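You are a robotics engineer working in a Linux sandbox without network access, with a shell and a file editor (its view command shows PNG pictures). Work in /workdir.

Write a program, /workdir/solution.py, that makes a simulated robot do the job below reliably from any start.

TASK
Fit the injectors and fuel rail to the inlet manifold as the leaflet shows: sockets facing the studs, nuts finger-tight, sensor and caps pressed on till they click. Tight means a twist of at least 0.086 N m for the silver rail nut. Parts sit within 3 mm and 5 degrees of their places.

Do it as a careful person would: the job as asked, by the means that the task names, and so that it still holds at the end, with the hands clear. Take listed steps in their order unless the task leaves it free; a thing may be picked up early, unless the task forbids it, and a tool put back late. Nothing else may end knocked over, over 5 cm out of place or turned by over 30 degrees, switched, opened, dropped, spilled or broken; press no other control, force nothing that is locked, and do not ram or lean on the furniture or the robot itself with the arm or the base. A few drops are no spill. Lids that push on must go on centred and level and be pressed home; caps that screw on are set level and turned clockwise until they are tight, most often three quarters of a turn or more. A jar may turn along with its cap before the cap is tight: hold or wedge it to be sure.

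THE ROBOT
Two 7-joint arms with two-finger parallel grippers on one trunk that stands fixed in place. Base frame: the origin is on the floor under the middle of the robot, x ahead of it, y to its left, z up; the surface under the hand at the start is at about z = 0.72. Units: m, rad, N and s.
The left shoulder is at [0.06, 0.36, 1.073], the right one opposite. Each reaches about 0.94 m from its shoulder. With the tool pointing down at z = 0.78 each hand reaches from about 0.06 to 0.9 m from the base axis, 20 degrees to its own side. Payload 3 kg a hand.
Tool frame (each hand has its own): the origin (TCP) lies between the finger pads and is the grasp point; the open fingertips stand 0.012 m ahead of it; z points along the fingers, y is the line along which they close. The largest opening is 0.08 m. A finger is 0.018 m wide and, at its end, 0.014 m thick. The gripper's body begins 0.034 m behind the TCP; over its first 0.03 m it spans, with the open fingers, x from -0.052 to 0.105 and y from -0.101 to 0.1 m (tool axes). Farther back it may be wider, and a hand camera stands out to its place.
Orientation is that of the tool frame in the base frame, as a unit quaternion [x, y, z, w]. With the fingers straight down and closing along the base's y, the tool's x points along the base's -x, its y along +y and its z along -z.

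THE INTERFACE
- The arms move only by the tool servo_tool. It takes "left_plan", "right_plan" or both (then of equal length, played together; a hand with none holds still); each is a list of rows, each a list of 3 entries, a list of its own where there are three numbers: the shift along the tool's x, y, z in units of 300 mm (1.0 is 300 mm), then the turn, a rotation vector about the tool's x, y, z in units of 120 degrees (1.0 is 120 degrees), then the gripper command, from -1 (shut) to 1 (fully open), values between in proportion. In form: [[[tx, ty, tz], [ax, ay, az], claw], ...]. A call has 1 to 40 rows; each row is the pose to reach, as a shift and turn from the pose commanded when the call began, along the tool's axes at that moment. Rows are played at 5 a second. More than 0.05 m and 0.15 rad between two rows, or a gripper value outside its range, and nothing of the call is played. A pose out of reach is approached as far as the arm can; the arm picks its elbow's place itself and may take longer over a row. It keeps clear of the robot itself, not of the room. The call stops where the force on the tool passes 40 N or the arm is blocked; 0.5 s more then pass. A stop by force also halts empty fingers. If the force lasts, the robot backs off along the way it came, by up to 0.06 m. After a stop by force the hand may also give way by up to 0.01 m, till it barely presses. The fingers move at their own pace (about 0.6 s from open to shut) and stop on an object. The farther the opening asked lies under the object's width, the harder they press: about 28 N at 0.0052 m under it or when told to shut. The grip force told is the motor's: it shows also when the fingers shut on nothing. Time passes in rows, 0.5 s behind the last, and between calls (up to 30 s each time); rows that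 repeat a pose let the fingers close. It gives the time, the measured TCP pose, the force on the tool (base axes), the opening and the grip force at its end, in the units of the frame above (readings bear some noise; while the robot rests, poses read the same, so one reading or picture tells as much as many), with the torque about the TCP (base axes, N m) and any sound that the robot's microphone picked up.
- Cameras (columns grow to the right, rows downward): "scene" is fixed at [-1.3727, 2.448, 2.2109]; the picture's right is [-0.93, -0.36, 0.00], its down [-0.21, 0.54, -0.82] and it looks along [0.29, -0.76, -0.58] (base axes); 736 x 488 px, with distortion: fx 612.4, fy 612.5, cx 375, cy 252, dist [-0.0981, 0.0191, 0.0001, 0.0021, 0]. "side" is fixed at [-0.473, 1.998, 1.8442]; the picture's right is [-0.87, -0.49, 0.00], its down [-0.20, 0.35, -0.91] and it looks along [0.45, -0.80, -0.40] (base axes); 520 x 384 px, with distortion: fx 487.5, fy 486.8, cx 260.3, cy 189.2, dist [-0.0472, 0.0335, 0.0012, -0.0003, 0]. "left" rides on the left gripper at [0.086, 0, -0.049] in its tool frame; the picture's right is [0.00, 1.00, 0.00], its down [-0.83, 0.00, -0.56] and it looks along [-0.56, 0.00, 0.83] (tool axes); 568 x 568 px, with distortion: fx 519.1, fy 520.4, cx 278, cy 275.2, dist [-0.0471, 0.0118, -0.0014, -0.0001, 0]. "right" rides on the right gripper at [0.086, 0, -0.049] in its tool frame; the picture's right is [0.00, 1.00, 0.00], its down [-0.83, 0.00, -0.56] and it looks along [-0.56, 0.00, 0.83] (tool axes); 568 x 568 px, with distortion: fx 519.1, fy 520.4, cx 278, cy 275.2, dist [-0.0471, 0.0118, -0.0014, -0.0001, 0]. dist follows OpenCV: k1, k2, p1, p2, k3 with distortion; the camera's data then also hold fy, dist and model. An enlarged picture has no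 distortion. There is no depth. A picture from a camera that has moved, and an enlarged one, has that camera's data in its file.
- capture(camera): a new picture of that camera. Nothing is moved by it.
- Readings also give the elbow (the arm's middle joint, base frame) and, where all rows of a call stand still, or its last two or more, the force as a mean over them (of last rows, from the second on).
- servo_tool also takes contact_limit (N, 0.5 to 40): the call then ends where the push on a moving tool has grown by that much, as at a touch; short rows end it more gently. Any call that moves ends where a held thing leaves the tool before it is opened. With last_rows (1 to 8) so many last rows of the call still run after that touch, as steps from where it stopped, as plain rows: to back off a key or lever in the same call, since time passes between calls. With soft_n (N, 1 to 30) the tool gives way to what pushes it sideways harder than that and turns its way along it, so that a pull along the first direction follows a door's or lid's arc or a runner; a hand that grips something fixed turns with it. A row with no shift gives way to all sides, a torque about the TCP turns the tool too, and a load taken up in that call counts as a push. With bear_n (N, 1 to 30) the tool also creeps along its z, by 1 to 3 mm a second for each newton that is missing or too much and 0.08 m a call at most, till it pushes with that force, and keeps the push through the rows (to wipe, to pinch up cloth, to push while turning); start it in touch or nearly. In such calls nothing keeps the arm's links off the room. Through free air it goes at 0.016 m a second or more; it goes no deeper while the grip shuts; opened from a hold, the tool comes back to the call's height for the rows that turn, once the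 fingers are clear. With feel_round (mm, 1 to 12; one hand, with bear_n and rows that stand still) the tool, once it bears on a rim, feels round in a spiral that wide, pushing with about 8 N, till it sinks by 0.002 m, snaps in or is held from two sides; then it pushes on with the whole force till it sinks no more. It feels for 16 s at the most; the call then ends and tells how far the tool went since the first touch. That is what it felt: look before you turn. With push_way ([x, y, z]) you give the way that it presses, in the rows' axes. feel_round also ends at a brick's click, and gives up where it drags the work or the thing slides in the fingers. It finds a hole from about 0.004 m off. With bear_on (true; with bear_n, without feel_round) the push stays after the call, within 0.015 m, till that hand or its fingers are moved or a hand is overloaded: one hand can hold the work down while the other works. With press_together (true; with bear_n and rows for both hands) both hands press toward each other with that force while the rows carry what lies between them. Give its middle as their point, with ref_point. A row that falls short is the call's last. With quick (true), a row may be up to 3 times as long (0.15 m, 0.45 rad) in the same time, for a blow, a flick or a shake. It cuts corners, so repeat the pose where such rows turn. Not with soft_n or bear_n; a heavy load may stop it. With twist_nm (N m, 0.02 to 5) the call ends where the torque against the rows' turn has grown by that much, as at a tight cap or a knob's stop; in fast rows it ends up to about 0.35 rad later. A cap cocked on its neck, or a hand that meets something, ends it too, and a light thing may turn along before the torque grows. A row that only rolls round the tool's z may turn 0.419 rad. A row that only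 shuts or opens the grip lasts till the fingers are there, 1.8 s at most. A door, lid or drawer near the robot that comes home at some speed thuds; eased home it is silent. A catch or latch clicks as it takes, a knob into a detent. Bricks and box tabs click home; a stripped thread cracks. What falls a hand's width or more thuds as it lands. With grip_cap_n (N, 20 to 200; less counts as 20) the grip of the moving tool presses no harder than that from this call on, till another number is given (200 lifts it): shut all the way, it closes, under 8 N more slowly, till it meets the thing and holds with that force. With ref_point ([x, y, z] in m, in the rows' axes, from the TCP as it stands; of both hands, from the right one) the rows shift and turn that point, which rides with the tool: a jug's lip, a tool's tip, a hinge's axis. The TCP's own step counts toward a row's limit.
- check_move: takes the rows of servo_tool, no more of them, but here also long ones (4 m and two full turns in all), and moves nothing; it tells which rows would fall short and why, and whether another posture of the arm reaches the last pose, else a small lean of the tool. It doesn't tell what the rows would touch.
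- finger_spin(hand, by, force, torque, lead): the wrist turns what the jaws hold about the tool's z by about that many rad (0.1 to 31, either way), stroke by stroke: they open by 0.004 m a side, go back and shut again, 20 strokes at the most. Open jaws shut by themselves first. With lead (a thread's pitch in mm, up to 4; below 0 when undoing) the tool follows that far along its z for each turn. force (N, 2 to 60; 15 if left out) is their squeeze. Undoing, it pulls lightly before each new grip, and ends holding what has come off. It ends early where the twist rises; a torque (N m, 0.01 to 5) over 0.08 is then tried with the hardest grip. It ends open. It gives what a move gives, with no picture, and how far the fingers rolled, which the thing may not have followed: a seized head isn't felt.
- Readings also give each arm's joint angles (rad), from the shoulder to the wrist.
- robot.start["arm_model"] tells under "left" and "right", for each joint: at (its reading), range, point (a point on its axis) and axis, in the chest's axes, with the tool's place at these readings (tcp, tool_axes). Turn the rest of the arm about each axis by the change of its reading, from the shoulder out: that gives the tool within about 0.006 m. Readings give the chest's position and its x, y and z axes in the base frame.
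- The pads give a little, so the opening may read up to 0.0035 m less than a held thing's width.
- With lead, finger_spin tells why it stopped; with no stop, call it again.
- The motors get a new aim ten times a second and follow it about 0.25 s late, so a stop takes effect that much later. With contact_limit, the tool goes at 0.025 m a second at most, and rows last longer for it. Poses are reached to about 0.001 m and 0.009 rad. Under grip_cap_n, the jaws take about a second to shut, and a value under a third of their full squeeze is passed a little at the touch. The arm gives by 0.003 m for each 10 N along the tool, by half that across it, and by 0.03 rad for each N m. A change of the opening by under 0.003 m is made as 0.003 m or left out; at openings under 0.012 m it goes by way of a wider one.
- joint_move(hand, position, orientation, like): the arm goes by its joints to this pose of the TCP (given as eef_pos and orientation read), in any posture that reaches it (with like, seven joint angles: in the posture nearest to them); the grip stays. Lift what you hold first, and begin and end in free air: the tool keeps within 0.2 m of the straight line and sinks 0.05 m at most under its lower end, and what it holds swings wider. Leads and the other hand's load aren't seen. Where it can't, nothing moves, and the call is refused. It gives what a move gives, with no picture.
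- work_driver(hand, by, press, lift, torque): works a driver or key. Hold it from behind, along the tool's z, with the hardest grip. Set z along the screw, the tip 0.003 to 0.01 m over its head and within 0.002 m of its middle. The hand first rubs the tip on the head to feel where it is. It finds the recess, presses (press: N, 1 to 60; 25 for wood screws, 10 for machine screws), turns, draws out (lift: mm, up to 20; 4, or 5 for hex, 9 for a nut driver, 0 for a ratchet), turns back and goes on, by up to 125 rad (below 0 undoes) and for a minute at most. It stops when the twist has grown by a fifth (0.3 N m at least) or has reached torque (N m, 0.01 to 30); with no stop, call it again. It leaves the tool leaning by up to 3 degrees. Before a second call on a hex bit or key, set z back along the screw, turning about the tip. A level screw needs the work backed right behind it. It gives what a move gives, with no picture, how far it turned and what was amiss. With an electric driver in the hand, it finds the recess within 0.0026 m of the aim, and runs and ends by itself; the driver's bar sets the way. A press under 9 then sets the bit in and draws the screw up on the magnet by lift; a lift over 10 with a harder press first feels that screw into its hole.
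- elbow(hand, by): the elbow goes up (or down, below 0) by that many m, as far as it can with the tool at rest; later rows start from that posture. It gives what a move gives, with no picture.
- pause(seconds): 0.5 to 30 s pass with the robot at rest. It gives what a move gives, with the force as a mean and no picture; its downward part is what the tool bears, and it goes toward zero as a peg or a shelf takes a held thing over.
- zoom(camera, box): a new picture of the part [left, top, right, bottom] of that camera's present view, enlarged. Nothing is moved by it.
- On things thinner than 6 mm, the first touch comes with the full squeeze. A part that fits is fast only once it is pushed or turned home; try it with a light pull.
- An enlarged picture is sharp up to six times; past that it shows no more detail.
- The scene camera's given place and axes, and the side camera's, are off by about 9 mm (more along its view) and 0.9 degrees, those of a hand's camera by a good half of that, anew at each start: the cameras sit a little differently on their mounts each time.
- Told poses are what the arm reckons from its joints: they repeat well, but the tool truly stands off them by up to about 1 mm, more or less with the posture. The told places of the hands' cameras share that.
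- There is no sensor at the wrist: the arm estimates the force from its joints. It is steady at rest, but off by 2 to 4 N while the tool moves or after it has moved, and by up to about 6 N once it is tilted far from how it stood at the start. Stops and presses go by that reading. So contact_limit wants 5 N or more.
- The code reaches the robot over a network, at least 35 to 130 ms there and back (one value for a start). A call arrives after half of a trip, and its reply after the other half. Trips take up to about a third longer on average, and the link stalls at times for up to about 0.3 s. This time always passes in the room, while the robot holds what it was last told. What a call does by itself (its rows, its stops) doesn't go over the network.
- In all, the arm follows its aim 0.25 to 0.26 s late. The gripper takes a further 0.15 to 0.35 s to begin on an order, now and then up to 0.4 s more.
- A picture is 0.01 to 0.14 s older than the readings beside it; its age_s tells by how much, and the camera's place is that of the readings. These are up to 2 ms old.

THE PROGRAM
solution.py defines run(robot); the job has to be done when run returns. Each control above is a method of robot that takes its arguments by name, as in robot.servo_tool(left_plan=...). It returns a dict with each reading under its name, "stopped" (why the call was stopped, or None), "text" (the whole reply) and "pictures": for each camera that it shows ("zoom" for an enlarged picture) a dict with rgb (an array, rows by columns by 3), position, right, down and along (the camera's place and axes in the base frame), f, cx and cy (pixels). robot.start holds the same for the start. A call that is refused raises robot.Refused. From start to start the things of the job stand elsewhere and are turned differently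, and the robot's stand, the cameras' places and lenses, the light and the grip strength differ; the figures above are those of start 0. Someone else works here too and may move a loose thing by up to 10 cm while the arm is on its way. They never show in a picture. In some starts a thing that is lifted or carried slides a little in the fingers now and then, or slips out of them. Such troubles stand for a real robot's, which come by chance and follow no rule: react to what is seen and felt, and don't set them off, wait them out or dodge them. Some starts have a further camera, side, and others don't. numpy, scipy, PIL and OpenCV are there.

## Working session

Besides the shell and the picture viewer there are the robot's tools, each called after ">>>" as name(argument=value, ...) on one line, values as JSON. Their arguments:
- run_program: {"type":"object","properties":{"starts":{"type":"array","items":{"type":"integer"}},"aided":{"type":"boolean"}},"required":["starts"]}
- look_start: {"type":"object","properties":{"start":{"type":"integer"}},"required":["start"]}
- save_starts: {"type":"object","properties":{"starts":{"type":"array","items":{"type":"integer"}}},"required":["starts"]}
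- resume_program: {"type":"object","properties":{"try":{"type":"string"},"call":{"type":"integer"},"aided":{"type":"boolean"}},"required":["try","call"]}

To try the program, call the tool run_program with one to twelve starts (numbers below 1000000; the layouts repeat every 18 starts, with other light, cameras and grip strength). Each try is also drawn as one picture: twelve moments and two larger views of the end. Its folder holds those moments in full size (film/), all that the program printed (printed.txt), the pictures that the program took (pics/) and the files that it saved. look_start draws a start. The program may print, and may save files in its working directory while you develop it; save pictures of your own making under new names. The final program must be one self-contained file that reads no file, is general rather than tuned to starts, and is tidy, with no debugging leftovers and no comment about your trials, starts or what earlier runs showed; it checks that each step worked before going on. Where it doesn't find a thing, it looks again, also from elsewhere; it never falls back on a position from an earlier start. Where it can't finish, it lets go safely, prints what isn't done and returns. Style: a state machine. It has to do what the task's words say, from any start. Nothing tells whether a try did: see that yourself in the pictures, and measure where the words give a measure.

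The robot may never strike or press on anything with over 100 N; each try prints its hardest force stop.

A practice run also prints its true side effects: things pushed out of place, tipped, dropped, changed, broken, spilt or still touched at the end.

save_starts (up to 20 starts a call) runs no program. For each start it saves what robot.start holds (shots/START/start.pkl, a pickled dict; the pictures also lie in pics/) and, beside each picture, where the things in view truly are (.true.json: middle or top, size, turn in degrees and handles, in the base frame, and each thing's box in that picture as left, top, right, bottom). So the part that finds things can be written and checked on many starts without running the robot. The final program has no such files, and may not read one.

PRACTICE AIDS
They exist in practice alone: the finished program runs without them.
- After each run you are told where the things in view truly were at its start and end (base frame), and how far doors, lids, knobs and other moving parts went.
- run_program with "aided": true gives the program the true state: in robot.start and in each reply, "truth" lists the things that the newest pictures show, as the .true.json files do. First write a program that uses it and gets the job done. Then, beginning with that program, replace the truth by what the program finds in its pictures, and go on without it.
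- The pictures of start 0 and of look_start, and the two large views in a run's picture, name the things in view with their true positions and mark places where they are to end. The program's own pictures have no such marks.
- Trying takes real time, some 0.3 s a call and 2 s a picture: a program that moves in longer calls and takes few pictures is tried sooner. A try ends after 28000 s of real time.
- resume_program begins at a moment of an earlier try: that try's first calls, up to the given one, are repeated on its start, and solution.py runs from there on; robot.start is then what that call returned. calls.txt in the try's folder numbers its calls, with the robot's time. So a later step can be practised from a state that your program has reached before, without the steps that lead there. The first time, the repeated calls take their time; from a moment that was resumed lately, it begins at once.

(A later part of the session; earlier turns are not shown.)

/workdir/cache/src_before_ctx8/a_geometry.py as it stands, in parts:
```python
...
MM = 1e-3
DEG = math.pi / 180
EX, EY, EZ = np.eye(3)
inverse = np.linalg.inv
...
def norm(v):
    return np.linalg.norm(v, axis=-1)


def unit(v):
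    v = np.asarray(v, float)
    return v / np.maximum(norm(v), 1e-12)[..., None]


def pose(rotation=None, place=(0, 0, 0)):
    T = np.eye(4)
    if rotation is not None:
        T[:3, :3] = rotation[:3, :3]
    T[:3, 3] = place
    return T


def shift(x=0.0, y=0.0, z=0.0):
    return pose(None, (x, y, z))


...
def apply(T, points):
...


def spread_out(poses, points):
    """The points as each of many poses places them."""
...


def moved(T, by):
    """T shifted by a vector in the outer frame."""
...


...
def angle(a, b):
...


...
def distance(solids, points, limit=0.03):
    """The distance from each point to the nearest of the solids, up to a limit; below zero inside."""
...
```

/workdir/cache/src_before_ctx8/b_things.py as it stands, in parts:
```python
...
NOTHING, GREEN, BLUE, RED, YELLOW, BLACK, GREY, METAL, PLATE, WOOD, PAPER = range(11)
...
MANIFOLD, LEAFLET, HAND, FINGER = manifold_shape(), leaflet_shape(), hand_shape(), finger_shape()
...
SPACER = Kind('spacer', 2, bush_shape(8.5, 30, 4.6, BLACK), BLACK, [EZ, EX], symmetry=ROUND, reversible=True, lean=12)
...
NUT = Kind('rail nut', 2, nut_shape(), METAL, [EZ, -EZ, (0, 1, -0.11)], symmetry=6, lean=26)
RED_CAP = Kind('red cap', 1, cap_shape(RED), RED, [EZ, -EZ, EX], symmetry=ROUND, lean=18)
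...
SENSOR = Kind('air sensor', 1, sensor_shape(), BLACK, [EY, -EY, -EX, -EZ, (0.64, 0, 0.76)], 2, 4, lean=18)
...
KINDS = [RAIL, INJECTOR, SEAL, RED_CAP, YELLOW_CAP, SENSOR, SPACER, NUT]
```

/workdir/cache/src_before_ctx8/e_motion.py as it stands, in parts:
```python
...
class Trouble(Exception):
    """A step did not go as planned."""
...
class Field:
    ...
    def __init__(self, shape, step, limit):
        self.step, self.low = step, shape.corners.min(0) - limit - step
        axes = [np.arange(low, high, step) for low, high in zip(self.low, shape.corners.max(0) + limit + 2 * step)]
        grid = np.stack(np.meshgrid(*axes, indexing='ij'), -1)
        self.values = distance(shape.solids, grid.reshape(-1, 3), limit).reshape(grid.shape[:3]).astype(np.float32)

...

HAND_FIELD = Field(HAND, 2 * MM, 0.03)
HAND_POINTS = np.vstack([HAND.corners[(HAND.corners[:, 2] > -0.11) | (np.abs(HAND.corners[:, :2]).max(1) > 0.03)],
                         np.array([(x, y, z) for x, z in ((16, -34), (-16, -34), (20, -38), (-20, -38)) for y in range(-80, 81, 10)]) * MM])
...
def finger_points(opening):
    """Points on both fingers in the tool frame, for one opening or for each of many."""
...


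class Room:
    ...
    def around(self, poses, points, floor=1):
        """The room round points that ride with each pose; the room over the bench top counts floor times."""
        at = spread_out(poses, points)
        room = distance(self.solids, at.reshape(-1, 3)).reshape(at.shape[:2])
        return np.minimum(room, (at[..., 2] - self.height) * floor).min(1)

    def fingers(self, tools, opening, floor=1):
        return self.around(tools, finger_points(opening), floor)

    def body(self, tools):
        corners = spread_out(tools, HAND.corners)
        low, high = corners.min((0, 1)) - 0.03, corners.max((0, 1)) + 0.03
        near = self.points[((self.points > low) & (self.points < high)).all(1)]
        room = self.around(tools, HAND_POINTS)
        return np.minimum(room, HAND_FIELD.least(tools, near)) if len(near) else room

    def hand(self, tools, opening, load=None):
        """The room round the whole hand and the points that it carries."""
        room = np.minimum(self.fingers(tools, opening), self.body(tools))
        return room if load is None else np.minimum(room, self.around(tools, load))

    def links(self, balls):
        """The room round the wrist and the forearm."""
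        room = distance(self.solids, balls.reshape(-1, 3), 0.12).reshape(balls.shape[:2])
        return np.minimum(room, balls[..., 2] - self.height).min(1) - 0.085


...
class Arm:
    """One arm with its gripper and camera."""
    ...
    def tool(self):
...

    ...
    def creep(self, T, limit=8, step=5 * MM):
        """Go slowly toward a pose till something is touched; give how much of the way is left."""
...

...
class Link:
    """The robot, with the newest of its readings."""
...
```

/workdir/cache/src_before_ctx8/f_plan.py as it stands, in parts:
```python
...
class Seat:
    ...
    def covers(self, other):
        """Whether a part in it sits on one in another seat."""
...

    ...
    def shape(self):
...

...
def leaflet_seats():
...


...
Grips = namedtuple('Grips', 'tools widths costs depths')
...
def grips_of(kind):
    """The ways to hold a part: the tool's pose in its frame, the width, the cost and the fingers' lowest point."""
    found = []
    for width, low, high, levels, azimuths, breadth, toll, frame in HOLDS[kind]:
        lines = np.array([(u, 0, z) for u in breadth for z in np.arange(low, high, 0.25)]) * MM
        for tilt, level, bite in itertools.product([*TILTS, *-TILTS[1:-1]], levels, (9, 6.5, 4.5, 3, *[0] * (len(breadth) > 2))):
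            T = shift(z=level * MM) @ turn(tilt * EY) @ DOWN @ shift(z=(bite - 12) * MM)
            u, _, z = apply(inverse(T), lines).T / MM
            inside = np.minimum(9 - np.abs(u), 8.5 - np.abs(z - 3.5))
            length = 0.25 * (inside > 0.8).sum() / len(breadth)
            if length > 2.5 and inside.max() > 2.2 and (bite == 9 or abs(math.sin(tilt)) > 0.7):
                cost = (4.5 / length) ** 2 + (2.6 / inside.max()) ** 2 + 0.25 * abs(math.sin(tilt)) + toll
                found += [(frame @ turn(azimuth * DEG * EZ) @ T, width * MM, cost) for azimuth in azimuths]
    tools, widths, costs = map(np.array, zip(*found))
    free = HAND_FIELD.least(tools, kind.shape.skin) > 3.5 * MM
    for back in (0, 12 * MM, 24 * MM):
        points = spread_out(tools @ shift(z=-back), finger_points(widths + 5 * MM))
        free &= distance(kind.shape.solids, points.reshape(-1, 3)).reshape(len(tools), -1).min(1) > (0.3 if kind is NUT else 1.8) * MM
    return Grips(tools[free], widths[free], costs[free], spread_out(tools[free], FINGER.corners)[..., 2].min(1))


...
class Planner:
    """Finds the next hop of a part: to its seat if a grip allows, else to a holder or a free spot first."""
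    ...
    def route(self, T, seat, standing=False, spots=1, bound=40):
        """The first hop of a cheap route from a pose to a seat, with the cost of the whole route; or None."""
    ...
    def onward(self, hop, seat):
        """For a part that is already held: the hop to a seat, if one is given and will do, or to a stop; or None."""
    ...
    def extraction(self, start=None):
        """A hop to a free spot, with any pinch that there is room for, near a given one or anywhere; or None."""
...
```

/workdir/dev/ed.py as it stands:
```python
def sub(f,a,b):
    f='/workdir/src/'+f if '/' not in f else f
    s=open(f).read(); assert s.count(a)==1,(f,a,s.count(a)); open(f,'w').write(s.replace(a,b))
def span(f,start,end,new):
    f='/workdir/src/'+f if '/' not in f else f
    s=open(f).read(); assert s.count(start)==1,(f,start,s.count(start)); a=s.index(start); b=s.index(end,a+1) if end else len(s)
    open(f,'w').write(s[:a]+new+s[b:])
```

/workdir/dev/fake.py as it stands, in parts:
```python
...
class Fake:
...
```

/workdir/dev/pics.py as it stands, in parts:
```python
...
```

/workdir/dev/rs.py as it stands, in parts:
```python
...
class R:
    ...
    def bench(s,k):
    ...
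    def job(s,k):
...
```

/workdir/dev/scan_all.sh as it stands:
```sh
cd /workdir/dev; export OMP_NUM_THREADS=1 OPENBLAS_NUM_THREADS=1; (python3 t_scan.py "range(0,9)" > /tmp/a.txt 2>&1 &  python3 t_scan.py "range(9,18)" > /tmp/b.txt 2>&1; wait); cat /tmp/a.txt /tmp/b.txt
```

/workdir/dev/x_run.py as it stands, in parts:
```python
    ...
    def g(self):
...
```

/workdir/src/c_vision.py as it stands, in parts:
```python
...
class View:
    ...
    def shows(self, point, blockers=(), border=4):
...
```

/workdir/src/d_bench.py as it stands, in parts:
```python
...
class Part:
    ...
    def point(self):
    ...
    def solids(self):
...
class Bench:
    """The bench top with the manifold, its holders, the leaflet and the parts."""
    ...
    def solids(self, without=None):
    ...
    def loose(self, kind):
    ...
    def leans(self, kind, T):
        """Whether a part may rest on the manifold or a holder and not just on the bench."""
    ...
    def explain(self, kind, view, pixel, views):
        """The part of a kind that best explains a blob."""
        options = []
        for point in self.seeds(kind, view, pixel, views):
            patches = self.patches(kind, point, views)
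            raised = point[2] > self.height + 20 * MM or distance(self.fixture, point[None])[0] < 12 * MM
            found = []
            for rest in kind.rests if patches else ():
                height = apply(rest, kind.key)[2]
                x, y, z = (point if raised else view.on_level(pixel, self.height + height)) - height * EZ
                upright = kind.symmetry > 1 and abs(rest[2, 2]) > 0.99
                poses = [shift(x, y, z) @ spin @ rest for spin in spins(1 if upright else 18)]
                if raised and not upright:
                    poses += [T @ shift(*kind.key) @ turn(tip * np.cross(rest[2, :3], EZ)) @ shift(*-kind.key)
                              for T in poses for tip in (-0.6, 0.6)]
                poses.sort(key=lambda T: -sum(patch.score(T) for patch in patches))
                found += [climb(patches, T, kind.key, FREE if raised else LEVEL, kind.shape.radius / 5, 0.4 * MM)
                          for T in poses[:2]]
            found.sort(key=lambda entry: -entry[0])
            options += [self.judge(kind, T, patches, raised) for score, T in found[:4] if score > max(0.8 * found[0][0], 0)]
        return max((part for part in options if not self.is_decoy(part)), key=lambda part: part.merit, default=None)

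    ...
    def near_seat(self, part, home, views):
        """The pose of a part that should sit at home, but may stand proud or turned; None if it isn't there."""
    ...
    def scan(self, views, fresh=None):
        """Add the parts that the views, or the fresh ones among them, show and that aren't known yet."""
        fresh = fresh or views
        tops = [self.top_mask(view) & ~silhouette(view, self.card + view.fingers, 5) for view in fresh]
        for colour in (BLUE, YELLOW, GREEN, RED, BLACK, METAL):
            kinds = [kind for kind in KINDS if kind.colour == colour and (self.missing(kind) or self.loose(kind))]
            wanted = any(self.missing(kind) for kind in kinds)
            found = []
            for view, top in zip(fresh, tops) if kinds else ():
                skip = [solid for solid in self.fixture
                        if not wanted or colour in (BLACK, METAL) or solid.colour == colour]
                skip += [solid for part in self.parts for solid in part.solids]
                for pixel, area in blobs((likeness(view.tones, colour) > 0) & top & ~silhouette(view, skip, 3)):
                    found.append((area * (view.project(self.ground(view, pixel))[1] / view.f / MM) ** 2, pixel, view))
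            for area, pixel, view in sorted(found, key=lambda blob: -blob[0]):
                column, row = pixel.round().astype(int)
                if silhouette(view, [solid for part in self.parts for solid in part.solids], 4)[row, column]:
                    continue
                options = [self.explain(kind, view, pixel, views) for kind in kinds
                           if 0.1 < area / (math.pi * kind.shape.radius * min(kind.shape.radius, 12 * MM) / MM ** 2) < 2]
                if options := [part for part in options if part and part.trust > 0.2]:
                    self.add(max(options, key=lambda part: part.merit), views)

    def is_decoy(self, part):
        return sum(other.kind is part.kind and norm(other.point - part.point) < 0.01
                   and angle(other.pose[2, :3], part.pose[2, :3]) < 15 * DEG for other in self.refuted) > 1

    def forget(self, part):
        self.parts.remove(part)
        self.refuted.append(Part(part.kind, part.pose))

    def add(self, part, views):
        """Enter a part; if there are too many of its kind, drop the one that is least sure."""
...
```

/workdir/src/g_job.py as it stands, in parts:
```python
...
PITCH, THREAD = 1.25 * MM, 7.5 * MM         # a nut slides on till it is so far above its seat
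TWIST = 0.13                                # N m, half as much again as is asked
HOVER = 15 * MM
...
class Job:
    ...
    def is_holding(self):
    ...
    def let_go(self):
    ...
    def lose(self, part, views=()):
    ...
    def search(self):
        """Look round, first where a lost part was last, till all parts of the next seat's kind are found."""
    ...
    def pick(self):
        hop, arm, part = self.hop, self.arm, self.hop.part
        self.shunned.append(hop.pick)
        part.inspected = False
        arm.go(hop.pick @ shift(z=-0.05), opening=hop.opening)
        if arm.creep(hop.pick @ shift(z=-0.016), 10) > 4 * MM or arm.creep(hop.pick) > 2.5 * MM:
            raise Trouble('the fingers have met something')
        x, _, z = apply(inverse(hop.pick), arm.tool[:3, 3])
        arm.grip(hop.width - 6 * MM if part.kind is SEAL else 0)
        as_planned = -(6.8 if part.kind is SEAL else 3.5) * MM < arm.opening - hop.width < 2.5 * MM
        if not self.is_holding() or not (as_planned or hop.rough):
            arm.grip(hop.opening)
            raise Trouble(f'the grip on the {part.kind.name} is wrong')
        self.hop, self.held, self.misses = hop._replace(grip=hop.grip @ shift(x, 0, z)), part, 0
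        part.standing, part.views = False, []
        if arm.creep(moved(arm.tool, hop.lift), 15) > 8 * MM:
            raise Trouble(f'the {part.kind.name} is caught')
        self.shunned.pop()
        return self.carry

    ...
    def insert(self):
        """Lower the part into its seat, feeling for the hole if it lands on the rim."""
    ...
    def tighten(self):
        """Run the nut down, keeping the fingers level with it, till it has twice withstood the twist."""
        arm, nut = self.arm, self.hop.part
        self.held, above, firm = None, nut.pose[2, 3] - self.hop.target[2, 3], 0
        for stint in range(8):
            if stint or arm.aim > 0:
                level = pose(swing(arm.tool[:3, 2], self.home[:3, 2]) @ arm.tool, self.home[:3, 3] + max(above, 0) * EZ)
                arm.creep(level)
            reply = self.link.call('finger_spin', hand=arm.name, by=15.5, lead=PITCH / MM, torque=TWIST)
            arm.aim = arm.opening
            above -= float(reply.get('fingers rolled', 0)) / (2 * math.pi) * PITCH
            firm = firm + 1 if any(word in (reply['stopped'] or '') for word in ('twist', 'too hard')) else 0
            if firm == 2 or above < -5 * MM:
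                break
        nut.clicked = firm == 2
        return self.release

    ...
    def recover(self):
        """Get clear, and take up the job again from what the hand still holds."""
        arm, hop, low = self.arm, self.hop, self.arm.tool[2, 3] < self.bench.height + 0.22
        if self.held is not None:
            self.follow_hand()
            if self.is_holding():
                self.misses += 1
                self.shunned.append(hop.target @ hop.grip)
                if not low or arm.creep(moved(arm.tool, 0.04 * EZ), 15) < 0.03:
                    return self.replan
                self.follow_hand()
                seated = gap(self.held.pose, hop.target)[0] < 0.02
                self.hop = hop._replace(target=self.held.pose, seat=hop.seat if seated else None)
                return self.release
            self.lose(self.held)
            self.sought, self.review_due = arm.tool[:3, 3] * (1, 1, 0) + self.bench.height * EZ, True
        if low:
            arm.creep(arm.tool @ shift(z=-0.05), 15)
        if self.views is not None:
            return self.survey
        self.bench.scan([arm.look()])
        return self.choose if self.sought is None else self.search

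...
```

```bash
cd /workdir && grep -h -A8 "finger_spin" runs/022_start8[025]/texts.txt | grep "gripper_width" | sort | uniq -c | sort -k3 | awk '{print $1,$3}' | tr '\n' ';'; cat > /tmp/e.py <<'EOF'
import sys; sys.path.insert(0,'/workdir/dev')
from ed import *
sub('d_bench.py','''                skip = [solid for solid in self.fixture
                        if not wanted or colour in (BLACK, METAL) or solid.colour == colour]
''','''                alike = (GREY,) if colour in (BLACK, METAL) else (colour,)
                skip = [solid for solid in self.fixture if not wanted or solid.colour in alike]
''')
EOF
python3 /tmp/e.py; cat > /tmp/t1.py <<'EOF'
from rs import *
_e=Bench.explain
OUT=[]
def e(self,kind,view,pixel,views):
    p=_e(self,kind,view,pixel,views)
    if p is not None and p.trust>0.2: print('   ',kind.name,((apply(inverse(self.manifold),p.point)*1e3).round(),round(p.trust,2),round(p.sharp,2)),self.leans(kind,p.pose))
    OUT.append(1); return None
Bench.explain=e
for K in (SENSOR,SPACER,NUT): K.count+=1
for run in ('022_start73','022_start80','022_start85','022_start86'):
    r=R(run)
    for k,s in enumerate(r.S[:-1]):
        if s['state'] in('calibrate','search','review') :
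            a,b=s['pics'],r.S[k+1]['pics']; B=r.bench(k+1); t=time.time(); OUT.clear()
            idx=[i for i in range(a,b) if r.V[i].f<520][:8]
            for j,i in enumerate(idx): B.scan([r.V[q] for q in idx[max(0,j-2):j+1]],[r.V[i]])
            if idx: print(run,k,s['state'],len(idx),len(OUT),'%.0fs'%(time.time()-t))
EOF
./py /tmp/t1.py 2>&1 | sed 's/np.float64//g; s/array//g'
```

```text
3 0.0215;6 0.0216;18 0.0216;3 0.0218;6 0.0218;    spacer (([ 34., -90.,  17.]), (0.3), (0.34)) True
    spacer (([-39.,  23.,  48.]), (0.22), (0.33)) True
    air sensor (([-42.,  31.,  -6.]), (0.32), (0.6)) True
    air sensor (([ 35., -95.,  18.]), (0.26), (0.45)) True
    spacer (([ 30., -94.,  32.]), (0.46), (0.48)) True
022_start73 1 calibrate 8 46 22s
022_start73 14 search 1 3 0s
022_start73 106 review 2 1 0s
022_start73 157 search 1 4 0s
022_start73 159 review 2 1 0s
022_start73 173 review 2 0 0s
    air sensor (([ 39., 407.,  10.]), (0.86), (0.84)) True
    spacer (([ 36., 406.,  32.]), (0.57), (0.43)) True
    rail nut (([ 46., 423.,  26.]), (0.43), (0.42)) True
    air sensor (([ 35., 406.,  28.]), (0.8), (0.77)) True
    rail nut (([ 50., 426.,   4.]), (0.41), (0.39)) True
    air sensor (([ 35., 406.,  28.]), (0.77), (0.75)) True
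    rail nut (([ 44., 423.,  33.]), (0.32), (0.33)) False
    air sensor (([ 34., 406.,  28.]), (0.74), (0.81)) True
    rail nut (([ 45., 423.,  33.]), (0.45), (0.39)) False
    air sensor (([ 35., 406.,  28.]), (0.7), (0.84)) True
    spacer (([ 37., 405.,  28.]), (0.22), (0.43)) True
    air sensor (([ 34., 406.,  28.]), (0.66), (0.81)) True
    spacer (([ 35., 405.,  27.]), (0.42), (0.4)) True
    rail nut (([ 45., 425.,  33.]), (0.36), (0.38)) False
    air sensor (([ 34., 406.,  28.]), (0.69), (0.83)) True
    spacer (([ 35., 404.,  24.]), (0.31), (0.37)) True
    rail nut (([ 44., 422.,  31.]), (0.44), (0.4)) False
022_start73 190 search 8 36 16s
022_start73 192 review 2 0 0s
    air sensor (([ 44., 417.,  11.]), (0.81), (0.71)) True
    spacer (([ 39., 408.,  22.]), (0.28), (0.36)) True
    rail nut (([ 56., 438.,   7.]), (0.35), (0.32)) False
    air sensor (([ 35., 406.,  28.]), (0.69), (0.8)) True
    spacer (([ 35., 405.,  27.]), (0.5), (0.42)) True
    rail nut (([ 43., 423.,  36.]), (0.32), (0.36)) False
    air sensor (([ 34., 406.,  28.]), (0.72), (0.82)) True
    spacer (([ 36., 405.,  23.]), (0.32), (0.35)) True
    rail nut (([ 45., 421.,  28.]), (0.54), (0.43)) True
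022_start73 194 search 8 29 7s
022_start80 1 calibrate 8 10 3s
022_start80 110 review 2 0 0s
022_start80 168 review 2 1 0s
    spacer (([ 38., -91.,  12.]), (0.43), (0.46)) True
    spacer (([-48.,  -4.,  14.]), (0.78), (0.77)) True
022_start85 1 calibrate 8 12 7s
    rail nut (([169., 129.,   9.]), (0.3), (0.45)) False
022_start85 83 review 2 3 1s
    rail nut (([169., 127.,   9.]), (0.29), (0.44)) False
022_start85 141 review 2 6 2s
    air sensor (([ 35., -13.,  16.]), (0.34), (0.63)) True
    spacer (([ 20., -10.,  12.]), (0.47), (0.46)) True
022_start86 1 calibrate 8 12 7s
022_start86 98 review 2 0 0s
022_start86 150 review 2 0 0s
```

```bash
cd /workdir && cat > /tmp/e.py <<'EOF'
import sys; sys.path.insert(0,'/workdir/dev')
from ed import *
span('d_bench.py','    def is_decoy(','    def forget(','''    def is_decoy(self, part):
        """Whether a part would lie inside the fixture, is rather a shadow on the manifold, or has twice been refuted there."""
        x, y, _ = np.abs(apply(inverse(self.manifold), part.point) - (0.02, 0, 0))
        shadow = part.kind.colour in (BLACK, METAL) and x < 0.085 and y < (0.13 if part.trust < 0.55 else 0.078)
        refuted = sum(other.kind is part.kind and norm(other.point - part.point) < 0.01
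                      and angle(other.pose[2, :3], part.pose[2, :3]) < 15 * DEG for other in self.refuted)
        return shadow or refuted > 1 or distance(self.fixture, part.point[None])[0] < -4.5 * MM

''')
sub('g_job.py','''        part.standing, part.views = False, []
        if arm.creep(moved(arm.tool, hop.lift), 15) > 8 * MM:
            raise Trouble(f'the {part.kind.name} is caught')
        self.shunned.pop()
''','''        caught = arm.creep(moved(arm.tool, hop.lift), 15) > 8 * MM
        if not self.is_holding():
            self.held = None
            raise Trouble(f'the {part.kind.name} has fallen back')
        part.standing, part.views = False, []
        if caught:
            raise Trouble(f'the {part.kind.name} is caught')
        self.shunned.pop()
''')
sub('g_job.py','''            self.lose(self.held)
            self.sought, self.review_due = arm.tool[:3, 3] * (1, 1, 0) + self.bench.height * EZ, True
''','''            self.review_due = True
            if hop.seat and norm((self.held.pose - hop.target)[:2, 3]) < 6 * MM:
                self.held.clicked = False
                return self.release
            self.lose(self.held)
            self.sought = arm.tool[:3, 3] * (1, 1, 0) + self.bench.height * EZ
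''')
sub('g_job.py','''            if firm == 2 or above < -5 * MM:
                break
        nut.clicked = firm == 2
''','''            if firm == 2 or above < -5 * MM:
                break
        nut.clicked = firm == 2 and arm.opening > self.hop.width + 5 * MM
''')
EOF
python3 /tmp/e.py; sed -n 1,287p src/a_geometry.py | grep -n "def distance" -A22
```

```text
267:def distance(solids, points, limit=0.03):
268-    """The distance from each point to the nearest of the solids, up to a limit; below zero inside."""
269-    best = np.full(len(points), limit)
270-    columns = np.ascontiguousarray(points.T)
271-    least, most = columns.min(1, initial=np.inf), columns.max(1, initial=-np.inf)
272-    for centre, half, radii, _, corners in solids:
273-        low, high = corners.min(0) - limit, corners.max(0) + limit
274-        if (low > most).any() or (high < least).any():
275-            continue
276-        near = np.flatnonzero((columns[2] < high[2]) & (columns[0] > low[0]) & (columns[0] < high[0])
277-                              & (columns[1] > low[1]) & (columns[1] < high[1]))
278-        if not len(near):
279-            continue
280-        x, y, z = np.abs(centre[:3, :3].T @ (columns[:, near] - centre[:3, 3:]))
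281-        out = np.array([x - half[0], y - half[1], z - half[2]] if radii is None
282-                       else [np.hypot(x, y) - half[0], z - half[2]])
283-        signed = np.sqrt((np.maximum(out, 0) ** 2).sum(0)) + np.minimum(out.max(0), 0)
284-        best[near] = np.minimum(best[near], signed)
285-    return best
286-
287-
```

```bash
cd /workdir && cat > /tmp/e.py <<'EOF'
import sys; sys.path.insert(0,'/workdir/dev')
from ed import *
sub('g_job.py','''        nut.clicked = firm == 2 and arm.opening > self.hop.width + 5 * MM
''','''        nut.clicked = firm == 2
        if arm.opening < BARE_STUD:
            self.let_go()
            self.lose(nut)
            return self.search
''')
sub('g_job.py','''TWIST = 0.13 ''','''BARE_STUD = 19 * MM                         # fingers that end a stroke less far apart have had no nut between them
TWIST = 0.13 ''')
EOF
python3 /tmp/e.py; cat > /tmp/t1.py <<'EOF'
from rs import *
for run in ('022_start80','022_start85','022_start86'):
    r=R(run); res={}
    for k,s in enumerate(r.S[:-1]):
        if s['state'] in('check','review') :
            a,b=s['pics'],r.S[k+1]['pics']; J=r.job(k+1); B=J.bench
            first=next((i for i,x in enumerate(J.seats) if x.part is None),None)
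            if first is None: continue
            for seat in J.seats[first:first+3]:
                if any(o.part is None and seat.covers(o) for o in J.seats) or (seat.kind is RED_CAP and J.seats[8].part is None): continue
                home=seat.home(B); part=Part(seat.kind,home)
                for v in r.V[a:b]:
                    if v.shows(part.point+unit(v.eye-part.point)*0.012,B.solids(),60):
                        T=B.near_seat(part,home,[v])
                        res.setdefault(seat.kind.name,[]).append(None if T is None else round(norm(apply(T,seat.kind.key)-part.point)*1e3,1))
    print(run,res)
EOF
./py /tmp/t1.py 2>&1 | sed 's/np.float64//g; s/array//g'
```

```text
022_start80 {'injector': [None, None, None], 'seal': [None, None, (2.3), (0.6), None, (1.5)], 'spacer': [None], 'fuel rail': [None, None, None, None, None, None], 'rail nut': [None, (0.4)], 'yellow cap': [None]}
022_start85 {'injector': [None, None, None], 'fuel rail': [None, None, None, None, None, None], 'rail nut': [None, (1.3)]}
022_start86 {'injector': [None, None, None], 'seal': [(0.9), (0.5), None], 'fuel rail': [None, None, None, None, None, None], 'rail nut': [None], 'yellow cap': [None]}
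```

```bash
cd /workdir && cat dev/t_plan.py | head -40; for s in 76 79 83; do tail -2 runs/022_start$s/trace.txt | cut -c1-150; cat runs/022_start$s/printed.txt | tail -3; done; cat > /tmp/t1.py <<'EOF'
import resource,tracemalloc
def rss(): return resource.getrusage(resource.RUSAGE_SELF).ru_maxrss//1024
print(rss())
from rs import *
print('import',rss())
for K in KINDS:
    t=time.time(); g=grips_of(K); print(K.name,len(g.tools),rss(),'%.1f'%(time.time()-t))
EOF
./py /tmp/t1.py
```

```text
from fake import *
def desc(h,B):
    G=h.grip; tl=np.degrees(np.arccos(-G[2,2])); pl=h.target@G
    where='SEAT' if h.seat and h.seat.final else 'holder%s'%(h.seat.spot,) if h.seat else 'spot%s'%(h.target[:2,3].round(2),)
    return f"{h.arm.name[0]} {where} c{h.cost:.1f} th{tl:.0f} pick{np.degrees(np.arccos(-h.pick[2,2])):.0f} tip{apply(G,(0,0,.012))[2]*1e3:.0f} m{(h.opening-h.width)*1e3:.0f} yaw{np.degrees(np.arctan2(-pl[1,0],-pl[0,0])):.0f}"
if __name__=='__main__':
  for k in KINDS:
    t=time.time(); g=grips_of(k); print(k.name,len(g.tools),round(time.time()-t,1),end='; ')
  print()
  for n in eval(sys.argv[1]):
    link=Link(Fake(n)); B=bench(n); arms=[Arm(link,s) for s in ('left','right')]
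    print('== start',n,B.manifold[:2,3])
    for seat in leaflet_seats():
        t=time.time(); parts=B.loose(seat.kind)
        if not parts: print('  no',seat.kind.name); B.parts.append(Part(seat.kind,seat.home(B),fitted=True)); continue
        part=min(parts,key=lambda p:norm(p.point-seat.home(B)[:3,3])); held=False; out=[]; at=apply(inverse(B.manifold),part.point)*1e3
        for i in range(4):
            h=Planner(B,arms,part).route(part.pose,seat,held)
            if h is None: out.append('NONE'); break
            out.append(desc(h,B)); part.pose=h.target; held=bool(h.seat)
            if h.seat and h.seat.final: break
        part.pose=seat.home(B); part.fitted=True
        if len(sys.argv)<3 or 'NONE' in out or len(out)>1+(seat.kind in (INJECTOR,SENSOR)) or float(out[0].split(' c')[1].split()[0])>(10 if seat.kind in (INJECTOR,SENSOR) else 5):
            print(f'  {seat.kind.name[:8]:8} {at.round()} {time.time()-t:.1f}s',' | '.join(out))
     near_seat 1 seal (array([ 0.3,  0. , -0.3]), array([0. , 0.2, 0. ]))
[23] t142 c80 p25 choose
     near_seat 1 seal (array([-0.3, -0.3, -0.5]), array([ 0.2, -0.1, -0. ]))
[27] t200 c91 p27 choose
Trouble in pick: the grip on the seal is wrong
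[25] t173 c86 p27 choose
[26] t173 c86 p27 extract
12
import 314
fuel rail 563 314 0.3
injector 5046 556 2.4
seal 351 556 0.0
red cap 510 556 0.1
yellow cap 510 556 0.1
air sensor 1864 556 0.3
spacer 296 556 0.0
rail nut 724 556 0.1
```

```bash
cd /workdir && sed -n 1,266p src/a_geometry.py
```

```text
"""Fit seals, injectors, spacers, fuel rail, nuts, caps and air sensor to the inlet manifold.

The hand cameras find every thing by fitting a model of it to their pictures. A planner picks
grasps that the arms reach without touching anything, and a state machine takes the parts through
the leaflet's steps, checking each before it goes on.
"""
import itertools
import math
from collections import Counter, namedtuple
from dataclasses import dataclass, field
from functools import cache, cached_property

import cv2
import numpy as np
from scipy.spatial.transform import Rotation

MM = 1e-3
DEG = math.pi / 180
EX, EY, EZ = np.eye(3)
inverse = np.linalg.inv


# ---------------------------------------------------------------------------------------------
# Poses (4 x 4 matrices) and shapes
# ---------------------------------------------------------------------------------------------

def norm(v):
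    return np.linalg.norm(v, axis=-1)


def unit(v):
    v = np.asarray(v, float)
    return v / np.maximum(norm(v), 1e-12)[..., None]


def pose(rotation=None, place=(0, 0, 0)):
    T = np.eye(4)
    if rotation is not None:
        T[:3, :3] = rotation[:3, :3]
    T[:3, 3] = place
    return T


def shift(x=0.0, y=0.0, z=0.0):
    return pose(None, (x, y, z))


def turn(vector):
    return pose(cv2.Rodrigues(np.asarray(vector, float))[0])


def nudge(x):
    """The pose that shifts by x[:3] and turns by the rotation vector x[3:6]."""
    return pose(turn(x[3:6]), x[:3])


def apply(T, points):
    return np.asarray(points) @ T[:3, :3].T + T[:3, 3]


def spread_out(poses, points):
    """The points as each of many poses places them."""
    return points @ poses[:, :3, :3].transpose(0, 2, 1) + poses[:, None, :3, 3]


def moved(T, by):
    """T shifted by a vector in the outer frame."""
    return pose(T, T[:3, 3] + by)


def rotation_vector(T):
    return Rotation.from_matrix(T[..., :3, :3]).as_rotvec()


def gap(A, B):
    """Distance and angle between two poses."""
    return norm(A[:3, 3] - B[:3, 3]), norm(rotation_vector(inverse(A) @ B))


def between(A, B, share):
    return pose(A @ turn(share * rotation_vector(inverse(A) @ B)), A[:3, 3] + share * (B[:3, 3] - A[:3, 3]))


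def angle(a, b):
    return math.acos(np.clip(unit(a) @ unit(b), -1, 1))


def swing(a, b):
    """The least turn that takes the direction a to the direction b."""
    axis = np.cross(a, b)
    return turn((unit(axis) if norm(axis) > 1e-9 else frame_about(a)[:, 0]) * angle(a, b))


def frame_about(axis):
    """A rotation whose z is the given axis."""
    z = unit(axis)
    x = unit(np.cross(EY, z)) if abs(z[1]) < 0.9 else unit(np.cross(z, EZ))
    return np.column_stack([x, np.cross(z, x), z])


def jittered(poses, length, arc, random):
    """Poses moved at random along and about their own axes."""
    by = np.tile(np.eye(4), (len(poses), 1, 1))
    by[:, :3, :3] = Rotation.from_rotvec(random.normal(size=(len(poses), 3)) * arc).as_matrix()
    by[:, :3, 3] = random.normal(size=(len(poses), 3)) * length
    return poses @ by


def spins(count, over=2 * math.pi):
    return np.array([turn(EZ * over * k / count) for k in range(count)])


Solid = namedtuple('Solid', 'centre half radii colour corners')    # a box has no radii


class Shape:
    """A rigid body of cones and boxes, with the edges that a camera sees. It is built in mm."""

    def __init__(self, spacing=1.0):
        self.spacing = spacing
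        self.solids = []
        self.creases = []       # (points, tangents, normal of the face that shows them, lift)
        self.sides = []         # (points on the axis, radii, axis, two normals that bound the side)

    def ring(self, base, axis, radius, height, facing=0, sunk=0.0):
        """A round edge; one that is sunk into a solid counts as lying that much farther out."""
        R = frame_about(axis)
        a = np.linspace(0, 2 * math.pi, max(16, round(2 * math.pi * radius / self.spacing)), endpoint=False)
        local = np.column_stack([radius * np.cos(a), radius * np.sin(a), np.full(len(a), height)])
        tangents = np.column_stack([-np.sin(a), np.cos(a), 0 * a]) @ R.T
        normal = np.tile(facing * R[:, 2], (len(a), 1))
        self.creases.append(((local @ R.T + base) * MM, tangents, normal, normal * sunk * MM))
        return self

    def line(self, a, b):
        a, b = np.array(a, float), np.array(b, float)
        s = self._steps(norm(b - a))
        none = np.zeros((len(s), 3))
        self.creases.append(((a + s[:, None] * (b - a)) * MM, none + unit(b - a), none, none))
        return self

    def lathe(self, base, axis, profile, colour=None, rings=(), edges=True):
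        """A body turned about an axis; the profile lists (radius, height) from the base on."""
        base, R = np.array(base, float), frame_about(axis)
        a = np.linspace(0, 2 * math.pi, 16, endpoint=False)
        circle = np.column_stack([np.cos(a), np.sin(a), 0 * a]) @ R.T
        for (r0, h0), (r1, h1) in zip(profile, profile[1:]):
            if h1 > h0:
                low, high, wide = base + R[:, 2] * h0, base + R[:, 2] * h1, max(r0, r1)
                self.solids.append(Solid(pose(R, (low + high) / 2 * MM), np.array([wide, wide, (h1 - h0) / 2]) * MM,
                                         (r0 * MM, r1 * MM), colour,
                                         np.vstack([low + r0 * circle, high + r1 * circle]) * MM))
                if edges and h1 - h0 > 2:
                    self._side(low, high, r0, r1)
        for index in rings:
            self.ring(base, axis, *profile[index])
        return self

    def box(self, low, high, colour=None, fillet=0.0, edges=True, at=np.eye(4)):
        low, high = np.array(low, float), np.array(high, float)
        middle, half = (low + high) / 2, (high - low) / 2
        centre, size = at @ pose(None, middle * MM), (half - 0.3 * fillet) * MM
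        corners = apply(centre, size * list(itertools.product((-1, 1), repeat=3)))
        self.solids.append(Solid(centre, size, None, colour, corners))
        R, origin = at[:3, :3], at[:3, 3] / MM
        for k, su, sv in itertools.product(range(3), (-1, 1), (-1, 1)) if edges else ():
            along, u, v = np.eye(3)[k], su * np.eye(3)[(k + 1) % 3], sv * np.eye(3)[(k + 2) % 3]
            a, b = (R @ (middle + (u + v + s * along) * (half - fillet)) + origin for s in (-1, 1))
            if fillet:
                self._side(a, b, fillet, fillet, (R @ u, R @ v))
            elif half[k] > 1.5:
                self.line(a, b)
        return self

    def _steps(self, length):
        count = max(2, round(length / self.spacing))
        return (np.arange(count) + 0.5) / count

    def _side(self, a, b, r0, r1, bounds=np.zeros((2, 3))):
        s = self._steps(norm(b - a))
        self.sides.append(((a + s[:, None] * (b - a)) * MM, (r0 + s * (r1 - r0)) * MM,
                           np.tile(unit(b - a), (len(s), 1)), np.tile(bounds, (len(s), 1, 1))))

    @cached_property
    def corners(self):
        return np.vstack([solid.corners for solid in self.solids])

    @cached_property
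    def middle(self):
        return (self.corners.min(0) + self.corners.max(0)) / 2

    @cached_property
    def radius(self):
        return norm(self.corners - self.middle).max()

    @cached_property
    def skin(self):
        return self.surface(4 * MM, 16 * MM)

    def surface(self, finest, coarsest):
        """Points all over the surface, closer together on small solids than on large ones."""
        points = []
        for centre, half, radii, _, _ in self.solids:
            step = np.clip(np.median(half) / 2.2, finest, coarsest)
            axes = [np.linspace(-h, h, max(2, round(2 * h / step) + 1)) for h in half]
            grid = np.stack(np.meshgrid(*axes), -1).reshape(-1, 3)
            grid = grid[(np.abs(grid) > half - 1e-9).any(1)]
            if radii is not None:
                out = np.abs(grid[:, :2]).max(1) / half[0] * np.interp(grid[:, 2], (-half[2], half[2]), radii)
                grid[:, :2] = unit(grid[:, :2]) * out[:, None]
            points.append(apply(centre, grid))
        return np.vstack(points)

    def edges(self, eye):
        """The edge points that face an eye, their tangents, and the points to test for being hidden."""
        found = []
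        if self.creases:
            p, tangent, normal, lift = (np.concatenate(column) for column in zip(*self.creases))
            found.append((p, tangent, p + lift, ((eye - p) * normal).sum(1) >= 0))
        if self.sides:
            p, radius, axis, bounds = (np.concatenate(column) for column in zip(*self.sides))
            out = eye - p
            out -= axis * (out * axis).sum(1, keepdims=True)
            lean = np.minimum(radius / np.maximum(norm(out), 1e-9), 1)[:, None]
            for sign in (-1, 1):
                normal = lean * unit(out) + sign * np.sqrt(1 - lean ** 2) * np.cross(axis, unit(out))
                rim = p + radius[:, None] * normal
                facing = (np.einsum('nij,nj->ni', bounds, normal) >= 0).all(1) & (lean[:, 0] < 0.7)
                found.append((rim, axis, rim, facing))
        points, tangents, probes, facing = (np.concatenate(column) for column in zip(*found))
        return points[facing], tangents[facing], probes[facing]

    def placed(self, T):
        return [solid._replace(centre=T @ solid.centre, corners=apply(T, solid.corners)) for solid in self.solids]


def hidden(solids, eye, points, slack=0.25 * MM):
    """Which points lie behind one of the solids, seen from the eye."""
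    result = np.zeros(len(points), bool)
    if not len(points):
        return result
    middle = points.mean(0)
    sight, spread = middle - eye, norm(points - middle).max()
    for centre, half, radii, _, _ in solids:
        share = np.clip((centre[:3, 3] - eye) @ sight / (sight @ sight), 0, 1)
        if norm(eye + share * sight - centre[:3, 3]) > spread + norm(half):
            continue
        back = inverse(centre)
        start = apply(back, points)
        way = apply(back, eye) - start
        way[np.abs(way) < 1e-9] = 1e-9
        size = np.maximum(half - slack, 0.5 * half)
        t0, t1 = (-size - start) / way, (size - start) / way
        near, far = np.minimum(t0, t1), np.maximum(t0, t1)
        if radii is None:
            near, far = near.max(1), far.min(1)
        else:
            a = (way[:, :2] ** 2).sum(1)
            b = -(start[:, :2] * way[:, :2]).sum(1) / a
            reach = b * b - ((start[:, :2] ** 2).sum(1) - (min(radii) - slack) ** 2) / a
            root = np.sqrt(np.maximum(reach, 0))
            near, far = np.maximum(near[:, 2], b - root), np.minimum(far[:, 2], b + root)
        result |= np.maximum(near, 0) < np.minimum(far, 1)
    return result
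```

```bash
cd /workdir && cat > /tmp/e.py <<'EOF'
import sys; sys.path.insert(0,'/workdir/dev')
from ed import *
sub('a_geometry.py','''def pose(rotation=None''','''def batched(function, *arrays, size=200):
    """A function's results for long arrays, worked out piece by piece to spare memory."""
    return np.concatenate([function(*(array[k:k + size] for array in arrays)) for k in range(0, max(len(arrays[0]), 1), size)])


def pose(rotation=None''')
span('a_geometry.py','def distance(solids',None,'''def distance(solids, points, limit=0.03):
    """The distance from each point to the nearest of the solids, up to a limit; below zero inside."""
    columns = np.ascontiguousarray(np.reshape(points, (-1, 3)).T)
    best = np.full(columns.shape[1], limit)
    least, most = columns.min(1, initial=np.inf), columns.max(1, initial=-np.inf)
    for centre, half, radii, _, corners in solids:
        low, high = corners.min(0) - limit, corners.max(0) + limit
        if (low > most).any() or (high < least).any():
            continue
        near = np.flatnonzero((columns[2] < high[2]) & (columns[0] > low[0]) & (columns[0] < high[0])
                              & (columns[1] > low[1]) & (columns[1] < high[1]))
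        if not len(near):
            continue
        x, y, z = np.abs(centre[:3, :3].T @ (columns[:, near] - centre[:3, 3:]))
        out = np.array([x - half[0], y - half[1], z - half[2]] if radii is None
                       else [np.hypot(x, y) - half[0], z - half[2]])
        signed = np.sqrt((np.maximum(out, 0) ** 2).sum(0)) + np.minimum(out.max(0), 0)
        best[near] = np.minimum(best[near], signed)
    return best.reshape(np.shape(points)[:-1])


''')
span('e_motion.py',"        grid = np.stack(np.meshgrid(*axes, indexing='ij'), -1)",'HAND_FIELD =','''        self.values = np.array([distance(shape.solids, np.stack(np.meshgrid([x], *axes[1:], indexing='ij'), -1)[0], limit)
                                for x in axes[0]], np.float32)

    def least(self, poses, points):
        """For each pose of the shape, its distance to the nearest of the points."""
        def look_up(some):
            local = (points[None] - some[:, None, :3, 3]).astype(np.float32) @ some[:, :3, :3].astype(np.float32)
            index = np.clip((local - self.low) / self.step + 0.5, 0, np.array(self.values.shape) - 1).astype(np.intp)
            return self.values[index[..., 0], index[..., 1], index[..., 2]].min(1)
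        return batched(look_up, poses, size=100)


''')
span('e_motion.py','        at = spread_out(poses, points)','    def body(','''        at = spread_out(poses, points)
        return np.minimum(distance(self.solids, at), (at[..., 2] - self.height) * floor).min(1)

    def fingers(self, tools, opening, floor=1):
        return batched(lambda some, openings: self.around(some, finger_points(openings), floor),
                       tools, np.broadcast_to(opening, len(tools)), size=500)

''')
sub('e_motion.py','''        room = distance(self.solids, balls.reshape(-1, 3), 0.12).reshape(balls.shape[:2])
        return np.minimum(room, balls[..., 2] - self.height).min(1) - 0.085''','''        return np.minimum(distance(self.solids, balls, 0.12), balls[..., 2] - self.height).min(1) - 0.085''')
span('f_plan.py','''    for back in (0, 12 * MM, 24 * MM):''','    return Grips(','''    for back in (0, 12 * MM, 24 * MM):
        room = batched(lambda some, openings: distance(kind.shape.solids, spread_out(some, finger_points(openings))).min(1),
                       tools @ shift(z=-back), widths + 5 * MM)
        free &= room > (0.3 if kind is NUT else 1.8) * MM
''')
sub('d_bench.py','distance(self.fixture, part.point[None])[0]','distance(self.fixture, part.point)')
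sub('d_bench.py','distance(self.fixture, point[None])[0]','distance(self.fixture, point)')
EOF
python3 /tmp/e.py; cat > /tmp/t1.py <<'EOF'
import resource,tracemalloc
def rss(): return resource.getrusage(resource.RUSAGE_SELF).ru_maxrss//1024
from fake import *
print('import',rss())
for K in KINDS:
    t=time.time(); g=grips_of(K); print(K.name,len(g.tools),rss(),'%.1f'%(time.time()-t))
tracemalloc.start()
def peak(name,f):
    tracemalloc.reset_peak(); a=tracemalloc.get_traced_memory()[0]; t=time.time(); r=f(); print(name,'peak +%d MB'%((tracemalloc.get_traced_memory()[1]-a)/1e6),'%.1fs'%(time.time()-t)); return r
n=4
link=Link(Fake(n)); B=bench(n); arms=[Arm(link,s) for s in ('left','right')]; seats=leaflet_seats()
for seat in (seats[0],seats[3],seats[8],seats[13]):
    part=B.loose(seat.kind)[0]
    h=peak('route '+seat.kind.name,lambda:Planner(B,arms,part).route(part.pose,seat))
    peak('extract',lambda:Planner(B,arms,part).extraction())
    if h: peak('onward',lambda:Planner(B,arms,part).onward(h,seat))
print(rss())
EOF
./py /tmp/t1.py
```

```text
import 108
fuel rail 563 108 0.3
injector 5046 108 1.5
seal 351 108 0.0
red cap 510 108 0.0
yellow cap 510 108 0.0
air sensor 1864 108 0.2
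spacer 296 108 0.0
rail nut 724 108 0.1
route seal peak +7 MB 0.3s
extract peak +185 MB 6.8s
onward peak +3 MB 0.6s
route injector peak +27 MB 7.1s
extract peak +141 MB 10.1s
onward peak +1 MB 0.5s
route fuel rail peak +6 MB 0.7s
extract peak +64 MB 7.8s
onward peak +1 MB 0.5s
route air sensor peak +11 MB 1.2s
extract peak +160 MB 12.0s
onward peak +1 MB 0.6s
285
```

```bash
cd /workdir && cat > /tmp/e.py <<'EOF'
import sys; sys.path.insert(0,'/workdir/dev')
from ed import *
span('e_motion.py','    def body(self, tools):','    def hand(','''    def body(self, tools):
        def room_of(some):
            corners = spread_out(some, HAND.corners)
            low, high = corners.min((0, 1)) - 0.03, corners.max((0, 1)) + 0.03
            near = self.points[((self.points > low) & (self.points < high)).all(1)]
            room = self.around(some, HAND_POINTS)
            return np.minimum(room, HAND_FIELD.least(some, near)) if len(near) else room
        return batched(room_of, tools, size=500)

''')
EOF
python3 /tmp/e.py; cat > dev/seals.py <<'EOF'
import glob,re,sys
rows=[]
for f in sorted(glob.glob('/workdir/runs/*/trace.txt')):
    run=f.split('/')[3]
    if run<sys.argv[1]: continue
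    blocks=re.split(r'^(?=\[\d+\] )',open(f).read(),flags=re.M)
    for i,b in enumerate(blocks):
        if ' check' in b[:40] and 'near_seat 1 '+sys.argv[2] in b:
            j=i
            while j>0 and ' carry' not in blocks[j][:40]: j-=1
            k=j
            while k>0 and '->' not in blocks[k]: k-=1
            c=' '.join(' '.join(blocks[j:i+1]).replace('array','').split())
            g=re.search(r'(\w) \S+.* -> SEAT c\S+ (th\d+ pick\d+ tip\d+)',blocks[k])
            m=re.search(r'truth-fit (\[.*?\]) tilt (\d+).*?slide (\[.*?\]).*?drift (\[.*?\]) open (\S+).*?left (-?\d\S*).*?near_seat 1 '+sys.argv[2]+r' (.*)',c)
            if m: 
                bad='near_seat 3' in b
                rows.append(bad)
                if bad or len(sys.argv)>3: print(run,b[:5],'BAD' if bad else '',g.groups() if g else '',*m.groups()[:6],re.sub(r'[() ]+',' ',m.group(7))[:150],len(re.findall('stopped in',c)))
print(sum(rows),len(rows))
EOF
python3 dev/seals.py 019 seal
```

```text
019_start10 [18]  BAD ('l', 'th0 pick0 tip7') [ 0.8 0.5 -0.8] 0 [-0.1 0.1 -1. ] [-0.2 -0.1 0. ] 15.8 1.9  [-0.4, 0.1, 1.2] , [-1.4, -2.6, 0.1] near_seat 3 seal [-0.2, 0.1, 1.7] , [-2.4, -8.4, -0. ]  1
019_start4 [21]  BAD ('l', 'th0 pick0 tip7') [ 0.8 -0.1 0.6] 1 [-0.1 -0.2 0.1] [-0.5 -0.8 -0.2] 15.2 0.9  [-0.1, -0.2, 1.9] , [-13.4, 0.8, 5.5] near_seat 3 seal [-0.3, -0.7, 2.4] , [-13.2, -0.3, 0.5]  1
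019_start4 [28]  BAD ('l', 'th12 pick2 tip7') [ 0.6 0.9 -1.1] 1 [-0.1 -0.2 0.3] [ 0.3 -1.2 0.4] 15.2 1.9  [ 0. , -0.7, 2.3] , [-16. , 0.8, -6.2] near_seat 3 seal [ 0.2, -0.5, 2. ] , [-6.5, 3. , 0.2]  1
019_start4 [35]  BAD ('r', 'th0 pick12 tip7') [ 0.9 -0.7 -0.8] 5 [-0.1 0.1 -0.8] [-0.2 0.2 0.4] 15.5 1.9  [-0.5, -0.3, 1.6] , [ 0.3, -3.2, 0.1] near_seat 3 seal [ 0.1, -0.2, 1.7] , [ 0.3, -4.3, 0.1]  1
022_start78 [15]  BAD ('l', 'th0 pick0 tip7') [ 1.3 -0.3 0.9] 3 [ 0. -0.7 1.4] [-0.3 0.2 -0.6] 15.7 2.2  [1.3, 0.1, 1.5] , [ 0.8, -17. , 8.5] near_seat 3 seal [1.3, 0.5, 1.7] , [ -2.2, -17.5, 25. ]  1
022_start80 [15]  BAD ('l', 'th0 pick0 tip7') [0.4 1.5 0.2] 5 [-0. 0.1 1.6] [-0.3 -0.3 1.1] 15.8 0.1  [0. , 0.1, 1.8] , [ 9.7, 3.8, 13.9] near_seat 3 seal [-0.3, -0.5, 2.6] , [10.1, 3.3, 24.1]  1
022_start80 [22]  BAD ('r', 'th0 pick10 tip7') [ 0.6 0.5 -0.6] 1 [-0.1 0.3 -0.9] [ 0.2 -0.4 -0.3] 15.8 1.9  [0.6, 0.2, 1. ] , [ 0.8, -14.2, 8.7] near_seat 3 seal [0.3, 0.2, 1.7] , [ 8.7, -11. , -32.6]  1
022_start86 [16]  BAD ('l', 'th0 pick0 tip7') [-0.8 1.3 1.6] 0 [-0.1 0.4 -0. ] [-0.2 -0.9 0. ] 15.2 1.6  [-0.9, -0.1, 2.1] , [-1. , 15.4, 3.2] near_seat 3 seal [-0.9, -0.1, 2.5] , [-1.5, 14.7, 0.1]  1
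8 108
```

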